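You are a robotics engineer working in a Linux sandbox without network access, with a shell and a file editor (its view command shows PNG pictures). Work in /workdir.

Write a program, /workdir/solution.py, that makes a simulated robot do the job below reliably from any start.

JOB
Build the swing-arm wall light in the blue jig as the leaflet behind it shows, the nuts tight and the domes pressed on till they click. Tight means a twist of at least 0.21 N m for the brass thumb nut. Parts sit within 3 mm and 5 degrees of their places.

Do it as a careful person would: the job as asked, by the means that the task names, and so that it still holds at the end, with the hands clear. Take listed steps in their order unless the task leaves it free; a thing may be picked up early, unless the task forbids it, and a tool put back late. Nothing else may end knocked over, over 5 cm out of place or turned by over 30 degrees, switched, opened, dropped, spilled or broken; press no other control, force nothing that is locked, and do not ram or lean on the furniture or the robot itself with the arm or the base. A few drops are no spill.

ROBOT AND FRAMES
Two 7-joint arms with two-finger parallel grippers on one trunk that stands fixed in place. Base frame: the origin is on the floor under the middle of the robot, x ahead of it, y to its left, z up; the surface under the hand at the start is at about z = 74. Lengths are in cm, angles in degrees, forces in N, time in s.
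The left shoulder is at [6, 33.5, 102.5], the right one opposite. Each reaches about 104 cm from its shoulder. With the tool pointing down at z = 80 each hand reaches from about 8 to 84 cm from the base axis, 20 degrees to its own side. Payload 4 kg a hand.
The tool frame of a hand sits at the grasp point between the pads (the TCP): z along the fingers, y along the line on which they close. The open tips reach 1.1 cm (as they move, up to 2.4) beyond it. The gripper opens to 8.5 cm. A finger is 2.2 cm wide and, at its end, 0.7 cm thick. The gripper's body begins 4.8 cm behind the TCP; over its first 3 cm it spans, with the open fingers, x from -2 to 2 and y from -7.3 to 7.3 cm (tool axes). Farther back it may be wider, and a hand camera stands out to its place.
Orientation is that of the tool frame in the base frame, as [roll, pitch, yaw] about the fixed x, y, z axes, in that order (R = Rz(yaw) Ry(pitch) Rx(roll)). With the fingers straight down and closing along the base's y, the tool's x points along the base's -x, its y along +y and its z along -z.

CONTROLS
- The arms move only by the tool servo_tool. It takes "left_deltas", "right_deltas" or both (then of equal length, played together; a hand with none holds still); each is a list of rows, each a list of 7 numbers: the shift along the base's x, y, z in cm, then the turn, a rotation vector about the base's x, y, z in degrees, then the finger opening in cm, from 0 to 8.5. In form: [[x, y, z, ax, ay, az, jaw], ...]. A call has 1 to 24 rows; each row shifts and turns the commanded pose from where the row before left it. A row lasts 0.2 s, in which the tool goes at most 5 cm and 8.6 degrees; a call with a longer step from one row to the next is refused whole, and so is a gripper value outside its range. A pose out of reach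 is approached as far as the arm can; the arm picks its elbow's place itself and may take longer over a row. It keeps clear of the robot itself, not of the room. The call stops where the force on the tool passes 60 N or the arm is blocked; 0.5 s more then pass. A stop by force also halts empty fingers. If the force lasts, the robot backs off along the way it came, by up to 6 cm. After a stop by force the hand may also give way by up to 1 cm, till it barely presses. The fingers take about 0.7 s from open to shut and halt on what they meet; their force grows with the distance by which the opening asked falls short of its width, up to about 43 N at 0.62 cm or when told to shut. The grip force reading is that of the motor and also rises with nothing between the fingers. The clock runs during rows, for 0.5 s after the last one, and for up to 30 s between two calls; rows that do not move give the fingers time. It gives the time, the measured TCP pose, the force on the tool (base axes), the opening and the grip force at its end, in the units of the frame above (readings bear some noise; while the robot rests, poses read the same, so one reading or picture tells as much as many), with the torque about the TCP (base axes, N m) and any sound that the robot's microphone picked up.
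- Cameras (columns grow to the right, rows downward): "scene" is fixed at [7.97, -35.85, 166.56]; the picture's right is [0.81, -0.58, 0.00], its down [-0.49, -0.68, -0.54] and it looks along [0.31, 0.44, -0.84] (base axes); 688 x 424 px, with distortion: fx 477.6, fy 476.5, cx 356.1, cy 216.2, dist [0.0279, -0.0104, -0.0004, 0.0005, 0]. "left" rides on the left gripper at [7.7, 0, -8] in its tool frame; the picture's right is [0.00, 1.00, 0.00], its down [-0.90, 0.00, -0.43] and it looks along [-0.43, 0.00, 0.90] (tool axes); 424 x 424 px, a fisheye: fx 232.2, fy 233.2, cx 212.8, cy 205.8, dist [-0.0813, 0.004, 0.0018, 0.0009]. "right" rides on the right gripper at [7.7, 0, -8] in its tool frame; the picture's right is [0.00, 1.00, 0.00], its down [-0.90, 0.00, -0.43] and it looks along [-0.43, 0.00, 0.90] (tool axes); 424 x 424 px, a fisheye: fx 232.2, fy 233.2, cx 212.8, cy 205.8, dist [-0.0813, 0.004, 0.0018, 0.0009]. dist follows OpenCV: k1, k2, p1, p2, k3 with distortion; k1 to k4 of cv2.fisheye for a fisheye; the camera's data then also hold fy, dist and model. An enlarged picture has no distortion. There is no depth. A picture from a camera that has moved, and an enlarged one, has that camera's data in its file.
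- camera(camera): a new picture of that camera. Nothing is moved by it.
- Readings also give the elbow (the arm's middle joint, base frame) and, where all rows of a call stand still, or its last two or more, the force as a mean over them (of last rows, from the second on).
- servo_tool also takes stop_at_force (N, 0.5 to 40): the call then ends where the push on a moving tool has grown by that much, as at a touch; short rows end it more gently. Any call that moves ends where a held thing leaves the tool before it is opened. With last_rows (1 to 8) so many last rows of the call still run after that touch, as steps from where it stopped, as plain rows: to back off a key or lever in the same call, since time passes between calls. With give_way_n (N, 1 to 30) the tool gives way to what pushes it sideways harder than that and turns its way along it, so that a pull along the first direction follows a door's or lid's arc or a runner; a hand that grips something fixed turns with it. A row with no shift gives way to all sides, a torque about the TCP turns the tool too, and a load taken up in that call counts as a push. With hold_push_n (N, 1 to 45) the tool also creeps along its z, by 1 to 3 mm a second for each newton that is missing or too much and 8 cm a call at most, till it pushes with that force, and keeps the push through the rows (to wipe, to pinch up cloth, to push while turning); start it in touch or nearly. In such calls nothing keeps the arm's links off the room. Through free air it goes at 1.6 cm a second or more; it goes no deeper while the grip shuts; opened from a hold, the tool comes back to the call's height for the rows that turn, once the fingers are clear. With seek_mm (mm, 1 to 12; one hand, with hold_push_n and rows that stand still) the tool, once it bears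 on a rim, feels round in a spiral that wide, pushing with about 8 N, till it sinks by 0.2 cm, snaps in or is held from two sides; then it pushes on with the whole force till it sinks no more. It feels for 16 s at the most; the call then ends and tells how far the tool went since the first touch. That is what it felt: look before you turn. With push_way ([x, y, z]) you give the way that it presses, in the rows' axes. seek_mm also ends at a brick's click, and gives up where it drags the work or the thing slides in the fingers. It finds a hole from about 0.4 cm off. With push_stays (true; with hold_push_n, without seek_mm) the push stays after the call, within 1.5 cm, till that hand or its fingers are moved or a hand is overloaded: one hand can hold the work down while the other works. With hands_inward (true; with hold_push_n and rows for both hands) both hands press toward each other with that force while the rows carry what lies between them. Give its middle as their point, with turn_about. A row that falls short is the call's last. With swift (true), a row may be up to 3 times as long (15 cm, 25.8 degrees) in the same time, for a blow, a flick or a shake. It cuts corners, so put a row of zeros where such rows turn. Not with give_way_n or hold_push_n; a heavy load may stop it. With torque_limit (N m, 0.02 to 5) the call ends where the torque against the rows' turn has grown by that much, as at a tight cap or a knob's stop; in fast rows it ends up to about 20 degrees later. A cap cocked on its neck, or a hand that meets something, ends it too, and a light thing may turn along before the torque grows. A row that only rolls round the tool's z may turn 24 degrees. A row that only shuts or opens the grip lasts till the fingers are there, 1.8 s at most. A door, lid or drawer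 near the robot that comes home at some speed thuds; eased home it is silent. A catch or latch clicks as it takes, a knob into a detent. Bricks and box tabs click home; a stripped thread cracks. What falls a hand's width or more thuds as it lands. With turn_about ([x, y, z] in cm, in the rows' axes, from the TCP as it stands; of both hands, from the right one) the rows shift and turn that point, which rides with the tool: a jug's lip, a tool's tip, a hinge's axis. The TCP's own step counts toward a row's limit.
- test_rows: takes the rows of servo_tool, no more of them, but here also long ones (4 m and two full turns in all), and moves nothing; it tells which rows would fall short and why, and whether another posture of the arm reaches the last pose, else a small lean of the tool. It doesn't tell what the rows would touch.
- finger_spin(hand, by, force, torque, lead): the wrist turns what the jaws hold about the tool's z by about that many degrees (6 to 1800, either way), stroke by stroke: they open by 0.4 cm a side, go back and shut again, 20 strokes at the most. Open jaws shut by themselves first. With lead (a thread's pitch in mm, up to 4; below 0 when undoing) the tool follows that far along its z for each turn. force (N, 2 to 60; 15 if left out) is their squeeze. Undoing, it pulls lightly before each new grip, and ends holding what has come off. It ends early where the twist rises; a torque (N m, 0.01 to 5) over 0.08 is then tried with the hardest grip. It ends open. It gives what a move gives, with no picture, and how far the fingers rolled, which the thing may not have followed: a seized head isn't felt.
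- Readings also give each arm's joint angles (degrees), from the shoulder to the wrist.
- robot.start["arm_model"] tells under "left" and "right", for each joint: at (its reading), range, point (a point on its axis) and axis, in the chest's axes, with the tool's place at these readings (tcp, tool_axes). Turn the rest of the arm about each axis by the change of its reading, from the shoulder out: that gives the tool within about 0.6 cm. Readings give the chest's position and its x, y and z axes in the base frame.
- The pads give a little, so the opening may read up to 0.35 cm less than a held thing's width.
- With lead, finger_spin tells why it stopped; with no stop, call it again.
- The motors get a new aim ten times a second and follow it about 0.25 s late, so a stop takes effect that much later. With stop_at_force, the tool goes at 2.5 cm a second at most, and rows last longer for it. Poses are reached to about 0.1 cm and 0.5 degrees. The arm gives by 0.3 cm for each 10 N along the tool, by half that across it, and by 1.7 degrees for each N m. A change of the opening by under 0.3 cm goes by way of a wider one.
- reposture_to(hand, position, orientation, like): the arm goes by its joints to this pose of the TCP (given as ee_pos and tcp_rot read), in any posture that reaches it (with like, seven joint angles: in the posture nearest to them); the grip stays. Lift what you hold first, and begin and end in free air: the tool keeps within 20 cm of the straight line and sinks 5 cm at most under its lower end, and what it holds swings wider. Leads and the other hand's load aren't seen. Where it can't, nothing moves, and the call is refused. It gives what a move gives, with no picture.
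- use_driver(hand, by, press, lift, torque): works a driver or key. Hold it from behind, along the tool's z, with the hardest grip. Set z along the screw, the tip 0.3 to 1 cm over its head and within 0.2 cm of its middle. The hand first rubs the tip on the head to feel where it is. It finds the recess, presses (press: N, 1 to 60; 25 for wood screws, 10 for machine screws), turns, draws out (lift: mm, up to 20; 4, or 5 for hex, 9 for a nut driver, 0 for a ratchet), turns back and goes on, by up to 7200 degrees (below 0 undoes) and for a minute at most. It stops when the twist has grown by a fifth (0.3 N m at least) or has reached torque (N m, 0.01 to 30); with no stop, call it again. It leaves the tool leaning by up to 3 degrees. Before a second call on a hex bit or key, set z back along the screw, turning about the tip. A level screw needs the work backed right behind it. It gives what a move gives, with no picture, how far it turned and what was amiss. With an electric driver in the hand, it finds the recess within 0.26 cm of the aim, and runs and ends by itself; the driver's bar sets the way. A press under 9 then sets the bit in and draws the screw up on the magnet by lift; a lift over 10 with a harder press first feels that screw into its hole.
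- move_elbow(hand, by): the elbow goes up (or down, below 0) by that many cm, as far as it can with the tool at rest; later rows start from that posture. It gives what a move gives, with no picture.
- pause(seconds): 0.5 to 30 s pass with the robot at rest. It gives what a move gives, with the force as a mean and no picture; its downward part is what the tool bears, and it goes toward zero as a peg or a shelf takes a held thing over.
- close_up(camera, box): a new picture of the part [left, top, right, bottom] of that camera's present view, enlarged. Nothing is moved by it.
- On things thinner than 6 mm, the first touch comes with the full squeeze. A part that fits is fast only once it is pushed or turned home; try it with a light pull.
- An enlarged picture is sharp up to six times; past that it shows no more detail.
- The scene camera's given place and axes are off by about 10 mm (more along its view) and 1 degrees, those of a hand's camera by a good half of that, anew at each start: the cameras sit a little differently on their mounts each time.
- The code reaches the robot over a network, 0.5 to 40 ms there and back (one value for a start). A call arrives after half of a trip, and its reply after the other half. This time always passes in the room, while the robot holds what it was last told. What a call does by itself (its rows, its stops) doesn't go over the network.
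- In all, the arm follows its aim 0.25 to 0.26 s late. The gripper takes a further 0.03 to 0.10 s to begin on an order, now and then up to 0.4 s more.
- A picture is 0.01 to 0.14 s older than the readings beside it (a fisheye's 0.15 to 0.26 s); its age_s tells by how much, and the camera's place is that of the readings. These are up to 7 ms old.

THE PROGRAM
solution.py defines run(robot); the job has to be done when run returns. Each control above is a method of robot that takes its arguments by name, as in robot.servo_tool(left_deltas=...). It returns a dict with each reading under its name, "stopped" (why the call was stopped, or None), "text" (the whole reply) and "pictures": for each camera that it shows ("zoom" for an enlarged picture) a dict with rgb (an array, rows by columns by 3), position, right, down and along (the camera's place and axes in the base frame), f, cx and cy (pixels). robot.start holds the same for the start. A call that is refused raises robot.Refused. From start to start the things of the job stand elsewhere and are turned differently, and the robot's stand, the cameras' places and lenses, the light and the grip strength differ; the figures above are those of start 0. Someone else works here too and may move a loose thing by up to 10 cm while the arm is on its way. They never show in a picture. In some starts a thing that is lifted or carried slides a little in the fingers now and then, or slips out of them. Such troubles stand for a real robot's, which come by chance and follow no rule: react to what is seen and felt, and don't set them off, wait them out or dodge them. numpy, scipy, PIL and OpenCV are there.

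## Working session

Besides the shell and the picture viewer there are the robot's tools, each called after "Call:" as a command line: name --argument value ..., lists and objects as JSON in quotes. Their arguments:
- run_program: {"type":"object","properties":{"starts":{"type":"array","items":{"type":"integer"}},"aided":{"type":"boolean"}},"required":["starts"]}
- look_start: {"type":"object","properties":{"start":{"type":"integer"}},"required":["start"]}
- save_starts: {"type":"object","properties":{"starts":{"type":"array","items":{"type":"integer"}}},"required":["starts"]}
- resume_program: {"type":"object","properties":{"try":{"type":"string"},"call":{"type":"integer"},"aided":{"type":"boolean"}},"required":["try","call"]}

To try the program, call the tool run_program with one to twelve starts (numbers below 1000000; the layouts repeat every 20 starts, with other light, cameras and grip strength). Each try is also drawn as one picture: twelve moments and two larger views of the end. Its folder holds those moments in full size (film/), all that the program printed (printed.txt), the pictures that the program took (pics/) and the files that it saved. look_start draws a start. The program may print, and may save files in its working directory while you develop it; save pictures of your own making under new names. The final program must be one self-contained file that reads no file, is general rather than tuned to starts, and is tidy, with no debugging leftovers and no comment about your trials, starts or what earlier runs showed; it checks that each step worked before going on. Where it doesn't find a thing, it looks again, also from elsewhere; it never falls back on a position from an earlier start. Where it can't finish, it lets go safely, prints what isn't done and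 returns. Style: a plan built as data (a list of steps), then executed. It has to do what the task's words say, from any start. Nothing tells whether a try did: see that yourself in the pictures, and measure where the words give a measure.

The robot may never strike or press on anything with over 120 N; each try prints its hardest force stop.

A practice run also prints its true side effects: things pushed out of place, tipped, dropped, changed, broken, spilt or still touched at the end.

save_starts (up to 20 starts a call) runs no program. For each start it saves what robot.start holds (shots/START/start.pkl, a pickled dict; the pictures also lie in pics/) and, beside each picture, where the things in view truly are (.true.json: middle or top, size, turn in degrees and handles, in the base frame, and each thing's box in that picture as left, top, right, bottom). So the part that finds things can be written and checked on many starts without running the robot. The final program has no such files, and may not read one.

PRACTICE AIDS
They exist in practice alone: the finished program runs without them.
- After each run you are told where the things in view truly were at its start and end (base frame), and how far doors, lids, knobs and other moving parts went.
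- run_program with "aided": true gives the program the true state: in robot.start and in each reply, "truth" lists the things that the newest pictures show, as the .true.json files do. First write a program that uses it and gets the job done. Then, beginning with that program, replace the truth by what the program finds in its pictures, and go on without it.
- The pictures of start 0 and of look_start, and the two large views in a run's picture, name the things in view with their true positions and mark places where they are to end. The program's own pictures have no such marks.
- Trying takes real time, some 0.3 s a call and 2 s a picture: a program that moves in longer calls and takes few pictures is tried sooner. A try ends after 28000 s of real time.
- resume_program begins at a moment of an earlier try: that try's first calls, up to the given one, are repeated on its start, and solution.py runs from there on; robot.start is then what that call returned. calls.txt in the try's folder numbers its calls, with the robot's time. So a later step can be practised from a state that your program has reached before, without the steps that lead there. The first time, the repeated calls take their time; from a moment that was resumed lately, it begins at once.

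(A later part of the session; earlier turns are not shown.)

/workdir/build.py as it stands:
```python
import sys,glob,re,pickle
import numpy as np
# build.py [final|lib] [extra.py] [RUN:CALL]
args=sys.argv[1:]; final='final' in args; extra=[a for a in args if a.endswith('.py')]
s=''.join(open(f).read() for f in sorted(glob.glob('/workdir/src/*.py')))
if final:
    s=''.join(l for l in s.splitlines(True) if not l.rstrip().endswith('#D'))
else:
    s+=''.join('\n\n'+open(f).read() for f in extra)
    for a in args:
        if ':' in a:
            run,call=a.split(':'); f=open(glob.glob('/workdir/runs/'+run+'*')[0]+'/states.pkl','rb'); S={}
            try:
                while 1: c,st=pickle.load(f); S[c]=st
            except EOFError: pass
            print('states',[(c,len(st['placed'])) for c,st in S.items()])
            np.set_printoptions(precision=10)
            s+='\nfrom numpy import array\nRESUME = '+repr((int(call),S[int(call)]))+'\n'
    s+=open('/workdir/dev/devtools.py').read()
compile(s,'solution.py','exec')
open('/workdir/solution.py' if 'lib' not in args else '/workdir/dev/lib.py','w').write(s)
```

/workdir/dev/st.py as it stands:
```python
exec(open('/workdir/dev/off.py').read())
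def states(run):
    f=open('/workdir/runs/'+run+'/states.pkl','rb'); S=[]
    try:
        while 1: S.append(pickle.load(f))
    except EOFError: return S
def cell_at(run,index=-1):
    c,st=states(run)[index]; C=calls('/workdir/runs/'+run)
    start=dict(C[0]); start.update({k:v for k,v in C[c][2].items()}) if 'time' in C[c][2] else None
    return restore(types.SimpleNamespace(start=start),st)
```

```bash
cd /workdir && cat src/c_finder.py src/h_plan.py src/a_kit.py
```

```text
# ---------------------------------------------------------------- finding the parts


class Part:
    def __init__(self, kind, frame, quality=1.0):
        if kind not in ("pivot", "dome") and frame[2, 2] < -0.15:
            frame = frame @ pose(axes=turn(180 * X))
        self.kind, self.shape, self.frame, self.quality = kind, SHAPES[kind], frame, quality
        self.fast = False

    @property
    def middle(self):
        return apply(self.frame, self.shape.middle)

    @property
    def corners(self):
        return apply(self.frame, self.shape.corners)

    def gap(self, points):
        return self.shape.gap(apply(inverse(self.frame), points))

    def claims(self, other, views):
        """Whether the other could only be a second reading of this thing."""
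        if norm(self.middle - other.middle) > self.shape.radius + other.shape.radius + 3:
            return False
        inner = apply(inverse(self.frame) @ other.frame, other.shape.inner[::5])
        if (self.shape.gap(inner) < 0.05).mean() > 0.12:
            return True
        alike = np.isin(self.shape.colours, other.shape.colours)
        shares = [np.isfinite(self.shape.hits(apply(inverse(self.frame), view.eye), inner)[alike]).any(0).mean()
                  for view in views if view.inside(view.project(other.middle))]
        return other.quality < 0.7 and max(shares, default=0) > 0.35


def turns(*about):
    """Every product of the listed turns, each given as (axis, angles); the last is made first."""
    return [functools.reduce(np.matmul, chain)
            for chain in itertools.product(*([turn(angle * axis) for angle in angles] for axis, angles in about))]


# How the parts lie as a rule, and how else they may lie after a fall.
USUAL_RESTS = {
    "pivot": turns((Z, range(0, 180, 20))) + turns((Z, range(0, 360, 20)), (Y, [24]), (Z, range(0, 180, 45)))
    + turns((Z, range(0, 360, 15)), (Y, [105]), (Z, [0, 90])),
    "washer": turns((Y, [0])) + turns((Z, range(0, 360, 45)), (Y, [25])),
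    "nut": turns((Y, [0])) + turns((Z, range(0, 360, 45)), (Y, [30])) + turns((Z, range(0, 180, 20)), (Y, [90])),
    "dome": turns((Y, [0, 180])) + turns((Z, range(0, 360, 45)), (Y, [22])),
    "arm": turns((Z, range(0, 360, 5))),
    **{kind: turns((Z, range(0, 360, 10)), (Y, [slope]), (X, [0, 45, -45])) for kind, slope in SLOPES.items()},
}
ODD_RESTS = {
    "pivot": turns((Z, range(0, 360, 15)), (Y, range(0, 121, 20)), (Z, [0, 90])),
    **dict.fromkeys(("washer", "nut"), turns((Y, [0])) + turns((Z, range(0, 360, 30)), (Y, range(15, 91, 15)))),
    "dome": turns((Y, [0, 180])) + turns((Z, range(0, 360, 30)), (Y, range(20, 180, 20))),
    "arm": turns((Z, range(0, 360, 5)), (Y, [-18, -6, 6, 18]), (X, [-25, 0, 25])),
    **dict.fromkeys(SLOPES, turns((Z, range(0, 360, 10)), (Y, range(-50, 51, 20)), (X, [0, 70]))
                    + turns((Z, range(0, 180, 20)), (Y, [90]))),
}
# So many cm2 of its main colour show of each kind of part, however it lies.
LEAST_PATCH = {"pivot": 1.6, "washer": 1.2, "nut": 0.9, "dome": 2.5, **dict.fromkeys(("arm", *SLOPES), 6.0)}


def likelihood(kind, upright):
    """How usual it is for such a part to rest with this cosine of tilt."""
    usual = np.cos(np.radians(40 if kind in ("pivot", "lamp", "bracket") else 8))
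    return np.where((upright if kind in ("pivot", "dome") else np.abs(upright)) > usual, 1.0, 0.8)


@functools.lru_cache(maxsize=None)
def template(shape, direction, count=56):
    index = shape.edges_seen_from(10.0 * np.array(direction))
    return index[np.linspace(0, len(index) - 1, count).round().astype(int)]


def suspects(views, kind, places, known):
    """Those of the places round which most views show a patch of that kind's colour that nothing known explains."""
    shape, votes = SHAPES[kind], np.zeros(len(places))
    for view in views:
        pixels = view.project(places + Z)
        seen = np.flatnonzero(view.inside(pixels))
        if len(seen):
            size = 2 * min(shape.radius, 4)
            width = int(size * view.scale(places[seen].mean(0)))
            u, v = pixels[seen].round().astype(int).T
            area = cv2.blur(view.unexplained(shape.colours[0], known), (width, width))[v, u] * size ** 2
            votes[seen] += np.where(area > LEAST_PATCH[kind], 1.0, -0.7)
    return places[votes > 0]


def sightings(view, kind, rests, places):
    """The likeliest rough poses of that kind of part, resting in one of these ways on one of the places."""
    shape, rests = SHAPES[kind], np.array(rests)
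    offsets = -rests @ shape.middle
    offsets[:, 2] = -(rests @ shape.corners.T)[:, 2].min(1)
    places = places[view.inside(view.project(places + Z)) & view.unblocked(places)]
    if not len(places):
        return []
    scale = view.scale(places.mean(0))
    cues = np.concatenate([view.edge_maps(int(np.clip(0.3 * scale, 2, 9))), np.uint8(255 * view.colour_maps)])
    cues = np.pad(cues, ((0, 0), (1, 1), (1, 1)), constant_values=90)
    lens = np.array([[view.focal[0], 0, view.centre[0] + 1.5], [0, view.focal[1], view.centre[1] + 1.5], [0, 0, 1]])
    lens, eye = lens @ view.frame[:3, :3].T, view.eye
    found = []
    tiles = np.floor(places[:, :2] / 7)
    for tile in np.unique(tiles, axis=0):
        here = places[(tiles == tile).all(1)]
        index = np.array([template(shape, tuple(way)) for way in np.round(4 * unit(eye - here.mean(0)) @ rests)])
        edge, inner, ahead = (np.einsum("oij,okj->oki", rests, points[index]) + offsets[:, None]
                              for points in (shape.points, shape.inner, shape.points + 0.01 * shape.tangents))
        ways = edge_ways(view.project(ahead + here.mean(0)) - view.project(edge + here.mean(0)))

        def support(points, layers):
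            u, v, depth = (np.float32(points @ row)[..., None] + np.float32((here - eye) @ row) for row in lens)
            u, v = (np.clip(w / depth, 0, size + 1).astype(np.int32) for w, size in zip((u, v), view.size))
            return cues[layers[..., None], v, u].mean(1, np.float32) / 255

        scores = support(edge, ways) * (0.25 + 0.75 * support(inner[:, ::3], WAYS + shape.colour[index[:, ::3]]))
        scores *= likelihood(kind, rests[:, 2, 2])[:, None]
        found += [(scores[rest, spot], rest, here[spot]) for spot, rest in enumerate(scores.argmax(0))]
    best = []
    for score, rest, place in sorted(found, key=lambda entry: -entry[0])[:400]:
        if score > 0.36 and len(best) < 6 and all(norm(place - other) > 1.6 for _, other in best):
            best.append((Part(kind, pose(place + offsets[rest], rests[rest]), score), place))
    return [part for part, _ in best]


def fit(views, shape, frame, leeway, reaches, about=None, others=()):
    """The pose at which the shape's edges best meet those in the views.

    leeway tells how far it is likely to be shifted along, and turned about, the axes of the frame `about`."""
    about = pose(apply(frame, shape.middle)) if about is None else about
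    held, total = inverse(about) @ frame, np.zeros(6)
    for reach in reaches:
        frame = nudged(about, total) @ held
        found = [(view, edges) for view in views if (edges := find_edges(view, shape, frame, reach, others))]
        if not found:
            break
        weights = np.concatenate([edges.strength * min(16 / len(edges.index), 0.4) for _, edges in found])
        total = total + solve(
            lambda step: np.concatenate([misfit(view, edges, nudged(about, total + step) @ held)
                                         for view, edges in found]),
            weights, 1 / np.square(leeway), total, max(reach / 2.5, 0.03))
    return nudged(about, total) @ held


def agreement(views, shape, frame, others=(), share=0.15):
    """From 0 to 1: how much of the shape's edges and colours the views confirm, if enough of it is in sight."""
    edge, colour, count, best_share = 0.0, 0.0, 0, 0.0
    for view in views:
        slack = 0.05 + 0.7 / view.scale(frame[:3, 3])
        edges = find_edges(view, shape, frame, 2 * slack, others)
        if edges is None:
            continue
        met = edges.strength * ramp(np.abs(misfit(view, edges, frame)), 1.6 * slack, 0.6 * slack)
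        facing = (edges.normals @ lathe([(0, 1)], sides=16)[:8, :2].T) ** 4 + 0.01
        edge += len(met) * np.sqrt(met.mean() * (met @ facing / facing.sum(0)).min())
        colour += len(met) * view.suits(shape.colour[edges.index], apply(frame, shape.inner[edges.index]))
        count += len(edges.index)
        best_share = max(best_share, len(edges.index) / len(shape.edges_seen_from(apply(inverse(frame), view.eye))))
    return count and edge / count * ramp(colour / count, -0.2, 0.65) * ramp(best_share, share / 5, share)


COARSE, FINE = (0.7, 0.5, 0.35, 0.25), (0.4, 0.25, 0.15, 0.1, 0.07)
POSSIBLE, LIKELY, SURE = 0.36, 0.45, 0.6
# The outline tells little of a pivot's spin, or of a lamp's or a bracket's roll, so fits start from several turns.
VAGUE_TURNS = {"pivot": turns((Z, [0, 30, -30, 60, -60, 90])),
               **dict.fromkeys(SLOPES, turns((X, [0, 30, -30, 60, -60, 90])))}


def on_its_back(views, shape, frame, others):
    """From above, only its socket tells a dome on its back from an upright one."""
    return shape is SHAPES["dome"] and frame[2, 2] < 0 and agreement(views, SOCKET, frame, others) > SURE


def best_fit(views, shape, starts, leeway, reaches, about=None, others=()):
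    frames = [fit(views, shape, start, leeway, reaches, about, others) for start in starts]
    if len(frames) == 1:
        return frames[0]
    return max(frames, key=lambda frame: agreement(views, shape, frame, others)
               + 0.15 * on_its_back(views, shape, frame, others))


def fit_part(views, part, leeway, reaches, others):
    starts = [part.frame @ pose(axes=axes) for axes in VAGUE_TURNS.get(part.kind, [np.eye(3)])]
    frame = best_fit(views, part.shape, starts, leeway, reaches, others=others)
    if part.kind == "dome" and frame[2, 2] > 0:
        flipped = fit(views, part.shape, frame @ pose(1.2 * Z, turn(180 * X)), leeway, FINE, others=others)
        return flipped if on_its_back(views, part.shape, flipped, others) else frame
    return frame


def refit(views, part, leeway, reaches, others):
    """Measures the part anew; where the views confirm that poorly, it is also tried at quite other tilts."""
    middle, frame = pose(part.middle), fit_part(views, part, leeway, reaches, others)
    quality = agreement(views, part.shape, frame, others)
    if quality < 0.72:
        starts = [middle @ pose(axes=turn(angle * way)) @ inverse(middle) @ part.frame
                  for angle in (25, 50, 80, 120, 155) for way in lathe([(0, 1)], sides=8)]
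        tilted = best_fit(views, part.shape, starts, (1, 1, 1, 15, 15, 15), (*COARSE, *FINE), others=others)
        if agreement(views, part.shape, tilted, others) > max(quality + 0.15, SURE):
            frame = tilted
    part.frame = Part(part.kind, frame).frame


def fit_roll(views, frame):
    """The pose of a lamp or a bracket, rolled about its length till its eye best meets the views."""
    rolls = np.arange(-14.0, 15.0)
    scores = np.full(len(rolls), 1e-6)
    for view, (index, roll) in itertools.product(views, enumerate(rolls)):
        rolled, slack = frame @ pose(axes=turn(roll * X)), 0.03 + 0.5 / view.scale(frame[:3, 3])
        if edges := find_edges(view, EYE, rolled, 2.5 * slack):
            scores[index] += edges.strength @ np.exp(-(misfit(view, edges, rolled) / slack) ** 2)
    return frame @ pose(axes=turn(np.average(rolls, weights=np.exp(25 * scores / scores.max())) * X))


def find_parts(views, rests, layers, known):
    """Readings of parts, other than the known ones, that lie on one of the layers; the first layer is the ground."""
    ground, others = cKDTree(layers[0][:, :2]), [(part.shape, part.frame) for part in known]

    def sunk(shape, frame):
        points = apply(frame, shape.inner[::4])
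        return max(np.percentile(layers[0][ground.query(points[:, :2])[1], 2] - points[:, 2], 90), 0)

    likely = [(kind, suspects(views, kind, places, others)) for kind, places in itertools.product(rests, layers)]
    rough = [(part, view) for view, (kind, places) in itertools.product(views, likely) if len(places)
             for part in sightings(view, kind, rests[kind], places)]
    fitted = []
    for part, view in sorted(rough, key=lambda entry: -entry[0].quality)[:250]:
        if any(done.quality > 0.75 and done.claims(part, [view]) for done in [*known, *fitted]):
            continue
        lean = 2 if part.kind in ROUND and abs(part.frame[2, 2]) > 0.99 else 12
        leeway = (1.5, 1.5, 0.8, lean, lean, 15)
        frame = fit([view], part.shape, part.frame, leeway, COARSE, others=others)
        if agreement([view], part.shape, frame, others, 0.5) < 0.35:
            continue
        sight = unit(part.middle - view.eye)
        part.frame = max((shifted(frame, depth * sight) for depth in np.arange(-1.5, 1.6, 0.5)),
                         key=lambda frame: closeness(views, part.shape, frame) - 3 * sunk(part.shape, frame))
        frame = fit_part(views, part, leeway, (0.5, *FINE), others)
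        quality = agreement(views, part.shape, frame, others, 0.5) * likelihood(part.kind, frame[2, 2])
        fitted.append(Part(part.kind, frame, quality))
    return fitted


def distinct(readings, views, known):
    """The best reading of each thing; the surest first."""
    kept = []
    for part in sorted(readings, key=lambda part: -part.quality):
        if part.quality > POSSIBLE and not any(other.claims(part, views) for other in [*known, *kept]):
            kept.append(part)
    return kept


def closeness(views, shape, frame):
    """How near the shape's edges lie to edges in the views."""
    total = 0.0
    for view in views:
        index = template(shape, tuple(np.round(4 * unit(apply(inverse(frame), view.eye)))))
        pixels = view.project(apply(frame, shape.points[index]))
        ways = edge_ways(view.project(apply(frame, shape.points[index] + 0.01 * shape.tangents[index])) - pixels)
        u, v = np.clip(pixels, 0, view.size - 1).round().astype(int).T
        total += np.where(view.inside(pixels), view.edge_maps(2)[ways, v, u] / 255, 0.4).mean()
    return total


# ---------------------------------------------------------------- the plan, as on the leaflet

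Slot = namedtuple("Slot", "kind pockets height")
Step = namedtuple("Step", "action slot")
PIVOTS = {pocket: Slot("pivot", (pocket,), 2.68) for pocket in ("right", "left", "middle")}
PLAN = [
    *(Step(put_on, slot) for slot in PIVOTS.values()),
    Step(put_on, Slot("arm", ("left", "middle"), 4.18)),
    Step(put_on, Slot("lamp", ("right",), 4.18)),
    *(Step(put_on, Slot("washer", (pocket,), 5.28)) for pocket in PIVOTS),
    Step(put_on, Slot("bracket", ("left",), 6.38)),
    Step(put_on, Slot("arm", ("right", "middle"), 6.38)),
    *(Step(action, Slot("nut", (pocket,), 7.93)) for pocket in PIVOTS for action in (put_on, tighten)),
    *(Step(action, Slot("dome", (pocket,), 7.49)) for pocket in PIVOTS for action in (put_on, press)),
]
SLOTS = list(dict.fromkeys(step.slot for step in PLAN))
TRIES_PER_STEP, MOST_SECONDS = 7, 6000
MOST_SECONDS = 2500  #D


def steps_left(cell):
    return [step for step in PLAN
            if step.slot not in cell.placed or (step.action is not put_on and not cell.placed[step.slot].fast)]


def work(cell):
    failures, unsure = Counter(), False
    while (steps := steps_left(cell)) and failures[steps[0]] < TRIES_PER_STEP and cell.reading["time"] < MOST_SECONDS:
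        step = steps[0]
        save_state(cell)  #D
        try:
            if unsure:
                take_stock(cell, {*cell.placed, *(failed.slot for failed in failures)})
            else:
                step.action(cell, step.slot)
            unsure = False
        except Trouble as why:
            print(f"{describe(step)}: {why}")
            dbg("TROUBLE", describe(step), why)  #D
            failures[step] += 1
            unsure = True


def describe(step):
    return f"{step.action.__name__.replace('_', ' ')} the {step.slot.kind} ({' and '.join(step.slot.pockets)})"


def run(robot):
    cell = Cell(robot)
    try:
        cell.find_jig()
        cell.calibrate()
        cell.survey()
        work(cell)
    except Trouble as why:
        print(why)
    for action, hand in itertools.product((free_hand, Cell.park), cell.hands):
        with contextlib.suppress(Trouble):
            action(cell, hand)
    for step in steps_left(cell):
        print("not done:", describe(step))


# ---------------------------------------------------------------- the kit (its measures in cm)

EYE_RADIUS, ARM_HALF, WASHER_HALF, NUT_HALF, NUT_LEAD = 2.3, 9.5, 0.2, 0.65, 0.15
BASE_HEIGHT, PIVOT_HEIGHT, DOME_HEIGHT = 0.6, 6.23, 2.2
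BOARD_HEIGHT, PLATE_TOP, POCKET_FLOOR, POCKET_RIM = 1.2, 1.2, 2.62, 3.16
ROUND = ("washer", "nut", "dome")
SLOPES = {"lamp": -9, "bracket": -12}
FORKS = {"left": (0.8, 17.22), "right": (1.0, -17.22)}
POCKETS = {"left": (-5.0, 17.22), "middle": (3.0, 0.0), "right": (-5.0, -17.22)}


def disc(radius, half, x=0.0):
    return lathe([(-half, radius), (half, radius)], (x, 0, 0))


def bore(half, radius=0.6, x=0.0):
    return [((x, 0, side * half), side * Z, radius) for side in (-1, 1)]


def ridge(centre, along, half_length, half_width, heights):
    """A wall with a bevelled top; heights are those of its foot, its shoulder and its crest."""
    across = np.cross(Z, along)
    return np.array([np.add(centre, end * half_length * along + side * width * across + height * Z)
                     for end in (-1, 1) for side in (-1, 1)
                     for width, height in zip((half_width, half_width, 0.09), heights)])


def jig_solids():
    """The jig's origin is on the board under it; x points away from the robot."""
    solids = [box((-8.46, 7.95), (-20.97, 20.97), (0, PLATE_TOP))]
    for x, y in POCKETS.values():
        solids.append(box((x - 2.48, x + 2.48), (y - 2.99, y + 2.99), (PLATE_TOP, POCKET_FLOOR)))
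        for side in (-1, 1):
            solids.append(ridge((x, y + side * 2.74, 0), X, 2.48, 0.25, (POCKET_FLOOR, 2.87, POCKET_RIM)))
            solids.append(ridge((x + side * 2.23, y, 0), Y, 2.99, 0.25, (POCKET_FLOOR, 2.87, POCKET_RIM)))
    for x, y, half, heights in ((0.8, 17.2, 1.38, (5.78, 6.37, 6.87)), (1.0, -17.2, 2.18, (2.71, 4.19, 4.66))):
        solids.append(box((x - 0.49, x + 0.49), (y - half, y + half), (PLATE_TOP, heights[0])))
        solids += [ridge((x, y + side * (half - 0.34), 0), X, 0.49, 0.34, heights) for side in (-1, 1)]
    return [(OTHER, solid) for solid in solids]


def peg_solids():
    """The wooden pegs and the rest on the board, in the jig's frame."""
    solids = [box((-4.5, -3.5), (-36, -34), (0, 1.2))]
    for x, y, height in ((-10, -35, 1.6), (-9, 35, 1.9), *((-19.5, y, 1.2) for y in (3.9, 11.2, 18.5))):
        solids.append(lathe([(0, 1.4), (height, 1.4)], (x, y, 0), sides=12))
        solids.append(lathe([(height, 0.42), (height + 0.85, 0.42)], (x, y, 0), sides=8))
    return [(OTHER, solid) for solid in solids]


def pivot_solids():
    arc = np.linspace(-1, 1, 11) * np.arcsin(1.85 / 2.36)
    base = np.array([(2.36 * np.sin(a), side * 2.36 * np.cos(a), z)
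                     for a in arc for side in (-1, 1) for z in (0, BASE_HEIGHT)])
    stud = lathe([(BASE_HEIGHT, 0.495), (PIVOT_HEIGHT - 0.24, 0.495), (PIVOT_HEIGHT, 0.3)], sides=20)
    return [(BRASS, base), (OTHER, stud)]


def turned_along_x(colour, *profile, y=0.0, sides=36):
    return colour, lathe(profile, (0, y, 0), X, sides)


JIG = Shape(jig_solids())
PEGS = Shape(peg_solids(), spacing=1.0)
BOARD = Shape([(OTHER, box((-23, 9), (-40, 40), (-BOARD_HEIGHT, 0)))], spacing=1.0)
# The table, the leaflet behind the jig and the cabinet at the table's right end.
TABLE = Shape([(OTHER, box((-45, 45), (-80, 80), (-6, -BOARD_HEIGHT))),
               (OTHER, np.vstack([box((15, 30), (-45, 45), [-BOARD_HEIGHT]), box((22, 30), (-45, 45), [35])])),
               (OTHER, box((-80, -15), (-110, -57), (-6, 27)))], spacing=20)
EYE = Shape([(BLACK, disc(EYE_RADIUS, 0.86))], bore(0.86), spacing=0.2)
SOCKET = Shape([(BRASS, lathe([(0, 1.76), (0.02, 1.76)]))], spacing=0.2)
SHAPES = {
    "pivot": Shape(pivot_solids()),
    "washer": Shape([(RED, disc(2.0, WASHER_HALF - 0.04))], bore(WASHER_HALF - 0.04, 0.63)),
    "nut": Shape([(BRASS, lathe([(-0.65, 1.31), (-0.55, 1.4), (0.55, 1.4), (0.65, 1.31)]))], bore(NUT_HALF, 0.53)),
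    "dome": Shape([(BRASS, lathe([(0, 2.3), (1.2, 2.3), (1.65, 2.05), (1.95, 1.6), (DOME_HEIGHT, 0.87)]))],
                  [((0, 0, 0), -Z, 1.76)]),
    "arm": Shape([(BLACK, disc(EYE_RADIUS, 0.86, -ARM_HALF)), (BLACK, disc(2.9, 0.86, ARM_HALF)),
                  *(turned_along_x(BLACK, (-8.2, 0.44), (7.5, 0.44), y=y, sides=12) for y in (-1.36, 1.36))],
                 bore(0.86, x=-ARM_HALF) + bore(0.86, x=ARM_HALF)),
    "lamp": Shape([(BLACK, disc(EYE_RADIUS, 0.86)), turned_along_x(BRASS, (2.2, 0.6), (3.58, 0.6), sides=20),
                   turned_along_x(BRASS, (3.58, 0.89), (4.12, 1.39), (7.61, 1.39)),
                   turned_along_x(BLACK, (7.61, 1.56), (11.96, 2.8))], bore(0.86)),
    "bracket": Shape([(BLACK, disc(EYE_RADIUS, 0.86)), turned_along_x(BRASS, (2.2, 0.59), (7.6, 0.59), sides=20),
                      turned_along_x(BLACK, (7.5, 1.0), (7.72, 2.45), (7.9, 2.7), (8.2, 2.8), (8.72, 2.79))],
                     bore(0.86)),
}
```

```bash
cd /workdir && cat dev/r4.py dev/ep.py dev/x_drop.py dev/devtools.py dev/sub.py
```

```text
exec(open('/workdir/dev/ep.py').read())
# r4.py RUN[:i,j] ... : replay recorded surveys against the truth
import io
for a in sys.argv[1:]:
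    run,_,idx=a.partition(':'); E=episodes(run)
    for i in ([int(x) for x in idx.split(',')] if idx else range(len(E))):
        cell=episode(run,E[i]); _LOG[0]=io.StringIO(); t=_time.process_time(); out=[]
        def closer(p):
            ok=any(k==p.kind and norm(p.middle-c)<1.2 for k,c in cell.T); out.append('[closer %s %s %.2f %s]'%(p.kind,p.middle.round(0),p.quality,ok)); p.quality=0.7 if ok else 0.2
        cell.look_closer=closer; cell.survey()
        for p in cell.loose:
            e=min((p.middle-c for k,c in cell.T if k==p.kind),key=norm,default=np.full(3,99.))
            if norm(e)>0.45 or p.quality<0.63: out.append('%s off %s q%.2f t%.0f'%(p.kind,e.round(1),p.quality,tilt(p.frame)))
        for k,c in cell.T:
            if not any(p.kind==k and norm(p.middle-c)<1.5 for p in cell.loose): out.append('UNSEEN %s %s'%(k,c))
        print(run,i,'passes %d (was %d)'%(_LOG[0].getvalue().count('missing'),len(E[i])),'%.0fs'%(_time.process_time()-t),*out,flush=True)
exec(open('/workdir/dev/st.py').read()); exec(open('/workdir/dev/crop.py').read())
import re,os
def episodes(run):
    """Each survey of a run: call number, the calls at which its looks ended."""
    out=[];cur=[]
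    for l in open('/workdir/runs/'+run+'/log.txt'):
        m=re.match(r'\[(\d+) \d+s\]\s+(missing|survey)',l)
        if m and m[2]=='missing': cur.append(int(m[1]))
        elif m: out.append(cur); cur=[]
    return out
_C={}
def episode(run,ends):
    if run not in _C:
        _C.clear(); _C[run]=(calls('/workdir/runs/'+run),{pickle.load(open(f,'rb'))['call']:f for f in sorted(glob.glob('/workdir/runs/'+run+'/v/*.pkl'))},states(run))
    C,V,S=_C[run]
    st=[s for c,s in S if c<=ends[0]]; nxt=[s for c,s in S if c>=ends[-1]]
    st=(nxt[0] if nxt and (not st or len(nxt[0]['placed'])<=len(st[-1]['placed'])) else st[-1])
    start=dict(C[0]); cell=restore(types.SimpleNamespace(start=start),st); cell.loose=[]
    hands={h.name:h for h in cell.hands}
    sets=[[loadv(V[c],hands) for c in sorted(c for c in V if c<=e)[-n:]] for e,n in zip(sorted(set(ends)),(8,12))]
    it=iter(sets); cell.look_over=lambda *a: next(it,[]); cell.sets=sets
    T={}
    off=0 if len(C)>max(V) else None
    for v in sum(sets,[]):
        tr=C[v.d['call']][2].get('truth') if off==0 else None
        for t in (tr['things'] if isinstance(tr,dict) else tr or []):
            if t['name'] in SHORT: T[SHORT[t['name']],tuple(np.round(t['centre'],1))]=t
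    cell.T=[(k,np.array(c)) for k,c in T if not any(p.kind==k and norm(p.middle-c)<1.5 for p in cell.placed.values())]
    return cell
DROP_KINDS = ["pivot", "arm", "lamp", "washer", "bracket", "nut", "dome"]
_insert, _travel, _lower, _DROP = insert, Hand.travel, lower, {}
def insert(cell, hand, slot):
    if "rng" not in _DROP:
        p = np.array(cell.hands[0].lens["position"])
        rng = _DROP["rng"] = np.random.default_rng(int(abs(p @ [100, 1000, 10])) + int(cell.jig[2, 3] * 1e4) % 97)
        _DROP["slots"] = [rng.choice([i for i, s in enumerate(SLOTS) if s.kind == k]) for k in rng.choice(DROP_KINDS, 4, replace=False)]
        dbg("DROPS planned", [SLOTS[i][:2] for i in _DROP["slots"]])
    if SLOTS.index(slot) in _DROP["slots"]:
        _DROP["slots"].remove(SLOTS.index(slot)); _DROP["late" if _DROP["rng"].random() < 0.35 else "now"] = True
    return _insert(cell, hand, slot)
def _lose(hand, rows):
    load, hand.load = hand.load, None
    try: hand.play(rows)
    except Trouble as why: dbg("   (drop)", why)
    dbg("DROPPED", load.kind, "at", apply(inverse(hand.cell.jig), hand.tool[:3, 3]))
    raise Trouble(f"the {load.kind} was dropped on purpose")
def lower(hand, seat, force=6):
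    if not _DROP.pop("late", False):
        return _lower(hand, seat, force)
    rng = _DROP["rng"]
    hand.move(shifted(hand.aim, [*rng.normal(0, 0.35, 2), rng.uniform(0, 1.5)]))
    dbg("LATE")
    _lose(hand, [[0, 0, 0.2, 0, 0, 0, min(hand.read("opening") + 1.0, 8.5)]] * 4)
def travel(self, goal):
    if not (self.load and _DROP.pop("now", False)):
        return _travel(self, goal)
    frames = []
    self.move = lambda *f, stride=0: frames.extend(f)
    _travel(self, goal); del self.move
    rows = self.rows_through(frames, 3.5)
    k = max(int(len(rows) * _DROP["rng"].uniform(0.05, 1.0)), 1)
    wide = min(self.read("opening") + 1.0, 8.5)
    _lose(self, rows[:k] + [r[:6] + [wide] for r in (rows[k:] + [[0.0] * 7] * 4)[:4]])
Hand.travel = travel


# ---- development only
import pickle, os, sys, time as _time
_LOG = [None]
np.set_printoptions(precision=2, suppress=True, linewidth=220)
_T0 = _time.time(); _VIEWS = [0]; _CELL = [None]
def dbg(*a):
    t = _CELL[0].reading.get("time") if _CELL[0] else 0
    n = getattr(_CELL[0].robot, "count", 0) if _CELL[0] else 0
    print("[%d %.0fs]" % (n, t), *[("%.3f" % x if isinstance(x, (float, np.floating)) else x) for x in a], flush=True, file=_LOG[0] or sys.stdout)
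def notes(reply):
    skip = ("time", "left_", "right_", "chest", "left joints", "right joints")
    return " | ".join(l for l in reply["text"].split("\n") if not l.startswith(skip))
def keep_view(hand, view, shot):
    _VIEWS[0] += 1; view.number = _VIEWS[0]; view.side = hand.name
    if getattr(hand.cell.robot, "live", False):
        d = {k: v for k, v in shot.items() if k != "rgb"}
        d.update(tool=view.tool, opening=hand.read("opening"), hand=hand.name, mount=hand.mount.copy(), wood=hand.wood, call=hand.cell.robot.count, jig=hand.cell.jig, jpg=cv2.imencode(".png", shot["rgb"])[1])
        os.makedirs("v", exist_ok=True); pickle.dump(d, open("v/%03d.pkl" % view.number, "wb"))
class Recorder:
    live = True
    def __init__(self, robot):
        self.real, self.start, self.Refused, self.count, self.last_text, self.truths = robot, robot.start, robot.Refused, 0, '', []
        self.log = open("calls.pkl", "wb"); pickle.dump(robot.start, self.log)
    def __getattr__(self, name):
        def call(**kw):
            self.count += 1
            r = getattr(self.real, name)(**kw)
            self.last_text = r['text']
            if name in ('close_up', 'camera') and 'truth' in r: self.truths.append(r['truth'])
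            pickle.dump((name, kw, {k: v for k, v in r.items() if k != "pictures"}), self.log); self.log.flush()
            return r
        return call
_init = Cell.__init__
def _cell_init(self, robot):
    _init(self, robot); _CELL[0] = self
Cell.__init__ = _cell_init
def keep_fit(view, kind, frame):
    if getattr(view.hand, "cell", None) and getattr(view.hand.cell.robot, "live", False):
        pickle.dump((view.number, kind, frame), open("fits.pkl", "ab"))
_SHORT = {'short twin-rod arm':'arm','black wall bracket':'bracket','black lamp head':'lamp','flat-sided brass pivot':'pivot','red friction washer':'washer','brass thumb nut':'nut','brass dome':'dome'}
def check_survey(cell):
    T = {}
    for truth in getattr(cell.robot, "truths", [])[-8:]:
        for t in (truth["things"] if isinstance(truth, dict) else truth):
            if t["name"] in _SHORT: T[_SHORT[t["name"]], tuple(np.round(t["centre"], 1))] = t
    if not T: return
    out = []
    for p in cell.loose:
        e = min((p.middle - np.array(c) for k, c in T if k == p.kind), key=norm, default=np.full(3, 99.))
        if norm(e) > 0.4: out.append("%s off %s q%.2f;" % (p.kind, e.round(1), p.quality))
    for k, c in T:
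        if not any(p.kind == k and norm(p.middle[:2] - c[:2]) < 1.5 for p in [*cell.loose, *cell.placed.values()]): out.append("UNSEEN %s %s size %s;" % (k, np.array(c), T[k, c].get("size")))
    dbg("   vs truth:", *out)
def state_of(cell):
    P = lambda p: p and (p.kind, p.frame.tolist(), float(p.quality), bool(p.fast))
    return dict(jig=cell.jig.tolist(), loose=[P(p) for p in cell.loose], placed=[(tuple(s), P(p)) for s, p in cell.placed.items()],
                hands=[dict(mount=h.mount.tolist(), wood=h.wood.tolist(), jaw=h.jaw, aim=h.aim.tolist(), load=P(h.load), hold=None if h.hold is None else h.hold.tolist(), shoulder=h.shoulder.tolist(), lens={k: v for k, v in h.lens.items() if k != "rgb"}) for h in cell.hands])
def save_state(cell):
    if getattr(cell.robot, "live", False):
        pickle.dump((cell.robot.count, state_of(cell)), open("states.pkl", "ab"))
def restore(robot, st):
    cell = Cell.__new__(Cell); _CELL[0] = cell
    cell.robot, cell.reading = robot, dict(robot.start)
    def P(p):
        if not p: return None
        q = Part(p[0], np.array(p[1]), p[2]); q.fast = p[3]; return q
    cell.clicks, cell.setbacks = 0, []
    cell.jig = np.array(st["jig"]); cell.loose = [P(p) for p in st["loose"]]; cell.placed = {next(o for o in SLOTS if tuple(o[:2]) == tuple(s[:2])): P(p) for s, p in st["placed"]}
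    cell.hands = []
    for d, name, side in zip(st["hands"], ("left", "right"), (1, -1)):
        h = Hand.__new__(Hand); h.cell, h.name, h.side = cell, name, side
        for k in ("mount", "wood", "aim", "shoulder"): setattr(h, k, np.array(d[k]))
        h.jaw, h.load, h.hold = d["jaw"], P(d["load"]), d["hold"] and np.array(d["hold"])
        h.site = h.load and SITES[h.load.kind]; h.lens = dict(d["lens"], rgb=np.zeros((424, 424, 3), np.uint8)); cell.hands.append(h)
    if "time" not in cell.reading: cell.reading = robot.real.pause(seconds=0.5); robot.count += 1
    for k, v in st.get("extra", {}).items(): setattr(cell, k, v)
    return cell
if "run" in globals():
    _run = run
    def run(robot):
        rec = Recorder(robot); _LOG[0] = open("log.txt", "w")
        if "RESUME" in globals():
            rec.count = RESUME[0]; _VIEWS[0] = 500
            globals().get("resumed", work)(restore(rec, RESUME[1]))
        else:
            _run(rec)
        print("real time %.0f s, cpu %.0f s, %d views" % (_time.time() - _T0, _time.process_time(), _VIEWS[0]))
def sub(f,a,b,n=1):
    f='/workdir/src/'+[x for x in __import__('os').listdir('/workdir/src') if x.startswith(f)][0] if len(f)==1 else f
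    s=open(f).read(); assert a in s,(f,a); open(f,'w').write(s.replace(a,b) if n==0 else s.replace(a,b,n))
def between(f,a,b,new):
    f='/workdir/src/'+[x for x in __import__('os').listdir('/workdir/src') if x.startswith(f)][0] if len(f)==1 else f
    s=open(f).read(); i=s.index(a); j=s.index(b,i+1) if b else len(s); open(f,'w').write(s[:i]+new+s[j:])
```

```bash
cd /workdir && export OMP_NUM_THREADS=1 && python3 build.py lib && for r in 030_start55 030_start58; do echo == $r; grep -v -E "settled|gripped|stroke |pivot [0-9]|short:| held " runs/$r/log.txt | grep -n -E "DROP|TROUBLE|survey|missing|closer|truth" | cut -c1-170 | tail -40; done
```

```text
== 030_start55
247:[1460 2499s]    closer [331, 332] nut [33.01 35.86 75.18] 80.354 0.408 0.251
248:[1460 2499s] survey dome 0.95 [ 43.5 -24.1  76.3] 0; dome 0.85 [ 43.5 -16.8  76.3] 0; dome 0.74 [43.5 -9.5 76.3] 0;
249:[1460 2499s]    vs truth: UNSEEN nut [60.3 -7.4 83.9] size [2.8, 2.8, 1.3];
253:[1499 2550s]    missing {'nut': 1, 'dome': 1} 763
254:[1507 2569s]    closer [344, 345] dome [ 43.51 -24.01  76.4 ] 4.190 0.568 0.909
255:[1513 2577s]    closer [346, 347] nut [ 65.73 -47.8   75.08] 76.788 0.522 0.090
256:[1521 2589s]    closer [348, 349] nut [33.07 28.72 76.54] 79.550 0.402 0.163
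257:[1527 2600s]    closer [350, 351] nut [32.75 21.33 74.88] 79.235 0.401 0.229
258:[1533 2610s]    closer [352, 353] nut [65.31 38.97 74.48] 78.280 0.377 0.270
259:[1539 2621s]    closer [354, 355] nut [47.49 29.47 76.67] 2.950 0.371 0.334
260:[1545 2631s]    closer [356, 357] nut [32.95 35.85 74.74] 80.606 0.367 0.245
261:[1551 2642s]    closer [358, 359] nut [64.91 34.89 75.68] 91.965 0.367 0.073
262:[1551 2642s]    missing {'nut': 1} 790
263:[1559 2669s]    closer [360, 361] nut [ 65.76 -46.84  75.15] 77.378 0.500 0.097
264:[1567 2682s]    closer [362, 363] nut [56.65 39.16 73.84] 75.651 0.458 0.203
265:[1575 2694s]    closer [364, 365] nut [ 58.97 -50.01  74.52] 77.765 0.454 0.168
266:[1583 2706s]    closer [366, 367] nut [58.96 39.18 73.83] 75.345 0.448 0.197
267:[1591 2718s]    closer [368, 369] nut [ 56.73 -50.15  74.14] 76.221 0.444 0.140
268:[1599 2731s]    closer [370, 371] nut [65.82 35.7  75.64] 75.934 0.410 0.071
269:[1605 2741s]    closer [372, 373] nut [63.57 39.14 73.84] 76.071 0.410 0.184
270:[1613 2754s]    closer [374, 375] nut [ 40.06 -50.03  74.58] 79.551 0.409 0.149
271:[1651 2797s]    missing {'nut': 1} 846
272:[1651 2797s]    closer [] nut [72.24 36.02 74.23] 69.604 0.529 0
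273:[1659 2837s]    closer [388, 389] nut [ 66.18 -48.14  73.85] 93.091 0.509 0.275
274:[1661 2842s]    closer [] nut [ 76.24 -27.79  76.68] 93.923 0.499 0
275:[1667 2850s]    closer [390, 391] nut [47.49 29.49 76.68] 2.186 0.385 0.337
276:[1673 2860s]    closer [392, 393] nut [33.06 35.92 75.24] 96.402 0.385 0.215
277:[1679 2871s]    closer [394, 395] nut [32.84 33.08 74.15] 94.592 0.371 0.176
278:[1687 2884s]    closer [396, 397] nut [ 66.11 -31.95  73.72] 93.712 0.365 0.232
279:[1687 2884s]    missing {'nut': 1} 928
280:[1689 2917s]    closer [] nut [ 80.04 -46.96  74.92] 59.689 0.555 0
281:[1689 2917s]    closer [] nut [ 26.6  -64.59  77.13] 87.130 0.552 0
282:[1695 2926s]    closer [398, 399] nut [ 66.14 -48.09  74.03] 82.375 0.509 0.343
283:[1697 2931s]    closer [] nut [72.08 35.79 74.6 ] 67.793 0.489 0
284:[1700 2935s]    closer [400] nut [67.19 36.2  75.6 ] 49.905 0.425 0.235
285:[1706 2943s]    closer [401, 402] nut [47.49 29.45 76.72] 3.493 0.386 0.332
286:[1712 2955s]    closer [403, 404] nut [66.35 36.02 73.99] 80.160 0.382 0.124
287:[1718 2966s]    closer [405, 406] nut [32.75 33.03 74.77] 80.089 0.377 0.206
288:[1718 2966s] survey dome 0.91 [ 43.5 -24.1  76.3] 0; dome 0.86 [ 43.5 -16.8  76.3] 0; dome 0.73 [43.5 -9.4 76.3] 0;
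289:[1718 2966s]    vs truth: UNSEEN nut [60.3 -7.4 83.9] size [2.8, 2.8, 1.3];
== 030_start58
150:[776 1170s]    closer [] washer [80.65 49.5  75.32] 70.783 0.468 0
151:[776 1170s]    closer [] washer [85.88 57.99 74.53] 61.776 0.373 0
152:[776 1170s] survey nut 0.89 [41.2 -5.6 75.9] 0; nut 0.87 [41.8  0.6 75.9] 0; nut 0.86 [ 42.6 -15.8  75.9] 0; dome 0.79 [48.6 -6.7 76.4] 0; dome 0.75 [ 48.5 -14.   76.
153:[776 1170s]    vs truth: UNSEEN arm [61.  -4.  84.3] size [24.2, 5.8, 1.8]; UNSEEN washer [64.5  4.4 80.5] size [4.0, 4.0, 0.4]; UNSEEN washer [ 56.5 -12.7  80.6] siz
162:[832 1271s]    missing {'washer': 2, 'arm': 1} 1030
163:[832 1271s]    missing {'washer': 2, 'arm': 1} 1085
164:[834 1303s]    closer [] arm [ 69.16 -11.    81.89] 7.251 0.361 0
165:[872 1345s]    missing {'washer': 2, 'arm': 1} 1111
166:[872 1345s]    missing {'washer': 2, 'arm': 1} 1267
167:[874 1378s]    closer [] washer [84.6  56.13 76.65] 63.548 0.457 0
168:[874 1378s]    closer [] washer [84.44 53.1  76.48] 62.675 0.454 0
169:[874 1378s]    closer [] washer [85.2  49.19 74.57] 62.113 0.432 0
170:[874 1378s]    closer [] washer [80.49 51.49 75.18] 72.203 0.395 0
171:[874 1378s]    closer [] washer [80.   47.88 76.92] 62.210 0.388 0
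172:[874 1378s] survey nut 0.87 [41.1 -5.6 75.9] 0; nut 0.87 [41.7  0.6 75.9] 0; nut 0.86 [ 42.6 -15.8  75.9] 0; dome 0.78 [48.6 -6.7 76.4] 0; dome 0.76 [ 48.5 -14.   76.
173:[874 1378s]    vs truth: UNSEEN arm [61.  -4.  84.3] size [24.2, 5.8, 1.8]; UNSEEN washer [64.5  4.4 80.5] size [4.0, 4.0, 0.4]; UNSEEN washer [ 56.5 -12.7  80.6] siz
182:[928 1446s]    missing {'washer': 2, 'arm': 1} 1282
183:[928 1446s]    missing {'washer': 2, 'arm': 1} 1334
184:[936 1487s]    closer [223, 224] washer [ 55.46 -11.68  84.55] 2.615 0.385 0.115
185:[974 1531s]    missing {'washer': 2, 'arm': 1} 1364
186:[974 1531s]    missing {'washer': 2, 'arm': 1} 1528
187:[974 1531s]    closer [] washer [85.71 58.12 74.84] 62.297 0.524 0
188:[974 1531s]    closer [] washer [85.24 47.54 75.21] 65.726 0.461 0
189:[974 1531s]    closer [] washer [80.52 46.73 75.67] 78.996 0.443 0
190:[974 1531s]    closer [] washer [84.99 52.77 75.42] 62.043 0.428 0
191:[974 1531s]    closer [] washer [80.51 51.34 75.21] 72.305 0.397 0
192:[974 1531s] survey nut 0.86 [41.1 -5.6 75.9] 0; nut 0.86 [ 42.6 -15.9  75.9] 0; nut 0.85 [41.7  0.6 75.9] 0; dome 0.78 [48.6 -6.7 76.4] 0; dome 0.74 [48.6  0.6 76.4] 
193:[974 1531s]    vs truth: UNSEEN arm [61.  -4.  84.3] size [24.2, 5.8, 1.8]; UNSEEN washer [64.5  4.4 80.5] size [4.0, 4.0, 0.4]; UNSEEN washer [ 56.5 -12.7  80.6] siz
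202:[1030 1631s]    missing {'washer': 2, 'arm': 1} 1543
203:[1030 1631s]    missing {'washer': 2, 'arm': 1} 1591
204:[1038 1672s]    closer [253, 254] washer [ 55.49 -11.63  84.49] 3.972 0.393 0.105
205:[1044 1682s]    closer [255, 256] arm [60.11 -6.6  78.62] 4.328 0.377 0.234
206:[1082 1726s]    missing {'washer': 2, 'arm': 1} 1630
207:[1082 1726s]    missing {'washer': 2, 'arm': 1} 1814
208:[1082 1726s]    closer [] washer [84.97 49.45 74.99] 62.227 0.547 0
209:[1082 1726s]    closer [] washer [80.57 49.53 75.46] 71.093 0.493 0
210:[1082 1726s]    closer [] washer [85.13 55.84 75.63] 62.079 0.479 0
211:[1082 1726s]    closer [] washer [84.69 52.51 75.88] 61.938 0.431 0
212:[1082 1726s] survey nut 0.86 [41.1 -5.5 75.9] 0; nut 0.85 [41.7  0.6 75.9] 0; nut 0.85 [ 42.6 -15.9  75.9] 0; dome 0.79 [48.6 -6.7 76.4] 0; dome 0.72 [48.5  0.6 76.4]
213:[1082 1726s]    vs truth: UNSEEN arm [61.  -4.  84.3] size [24.2, 5.8, 1.8]; UNSEEN washer [64.5  4.4 80.5] size [4.0, 4.0, 0.4]; UNSEEN washer [ 56.5 -12.7  80.6] si
```

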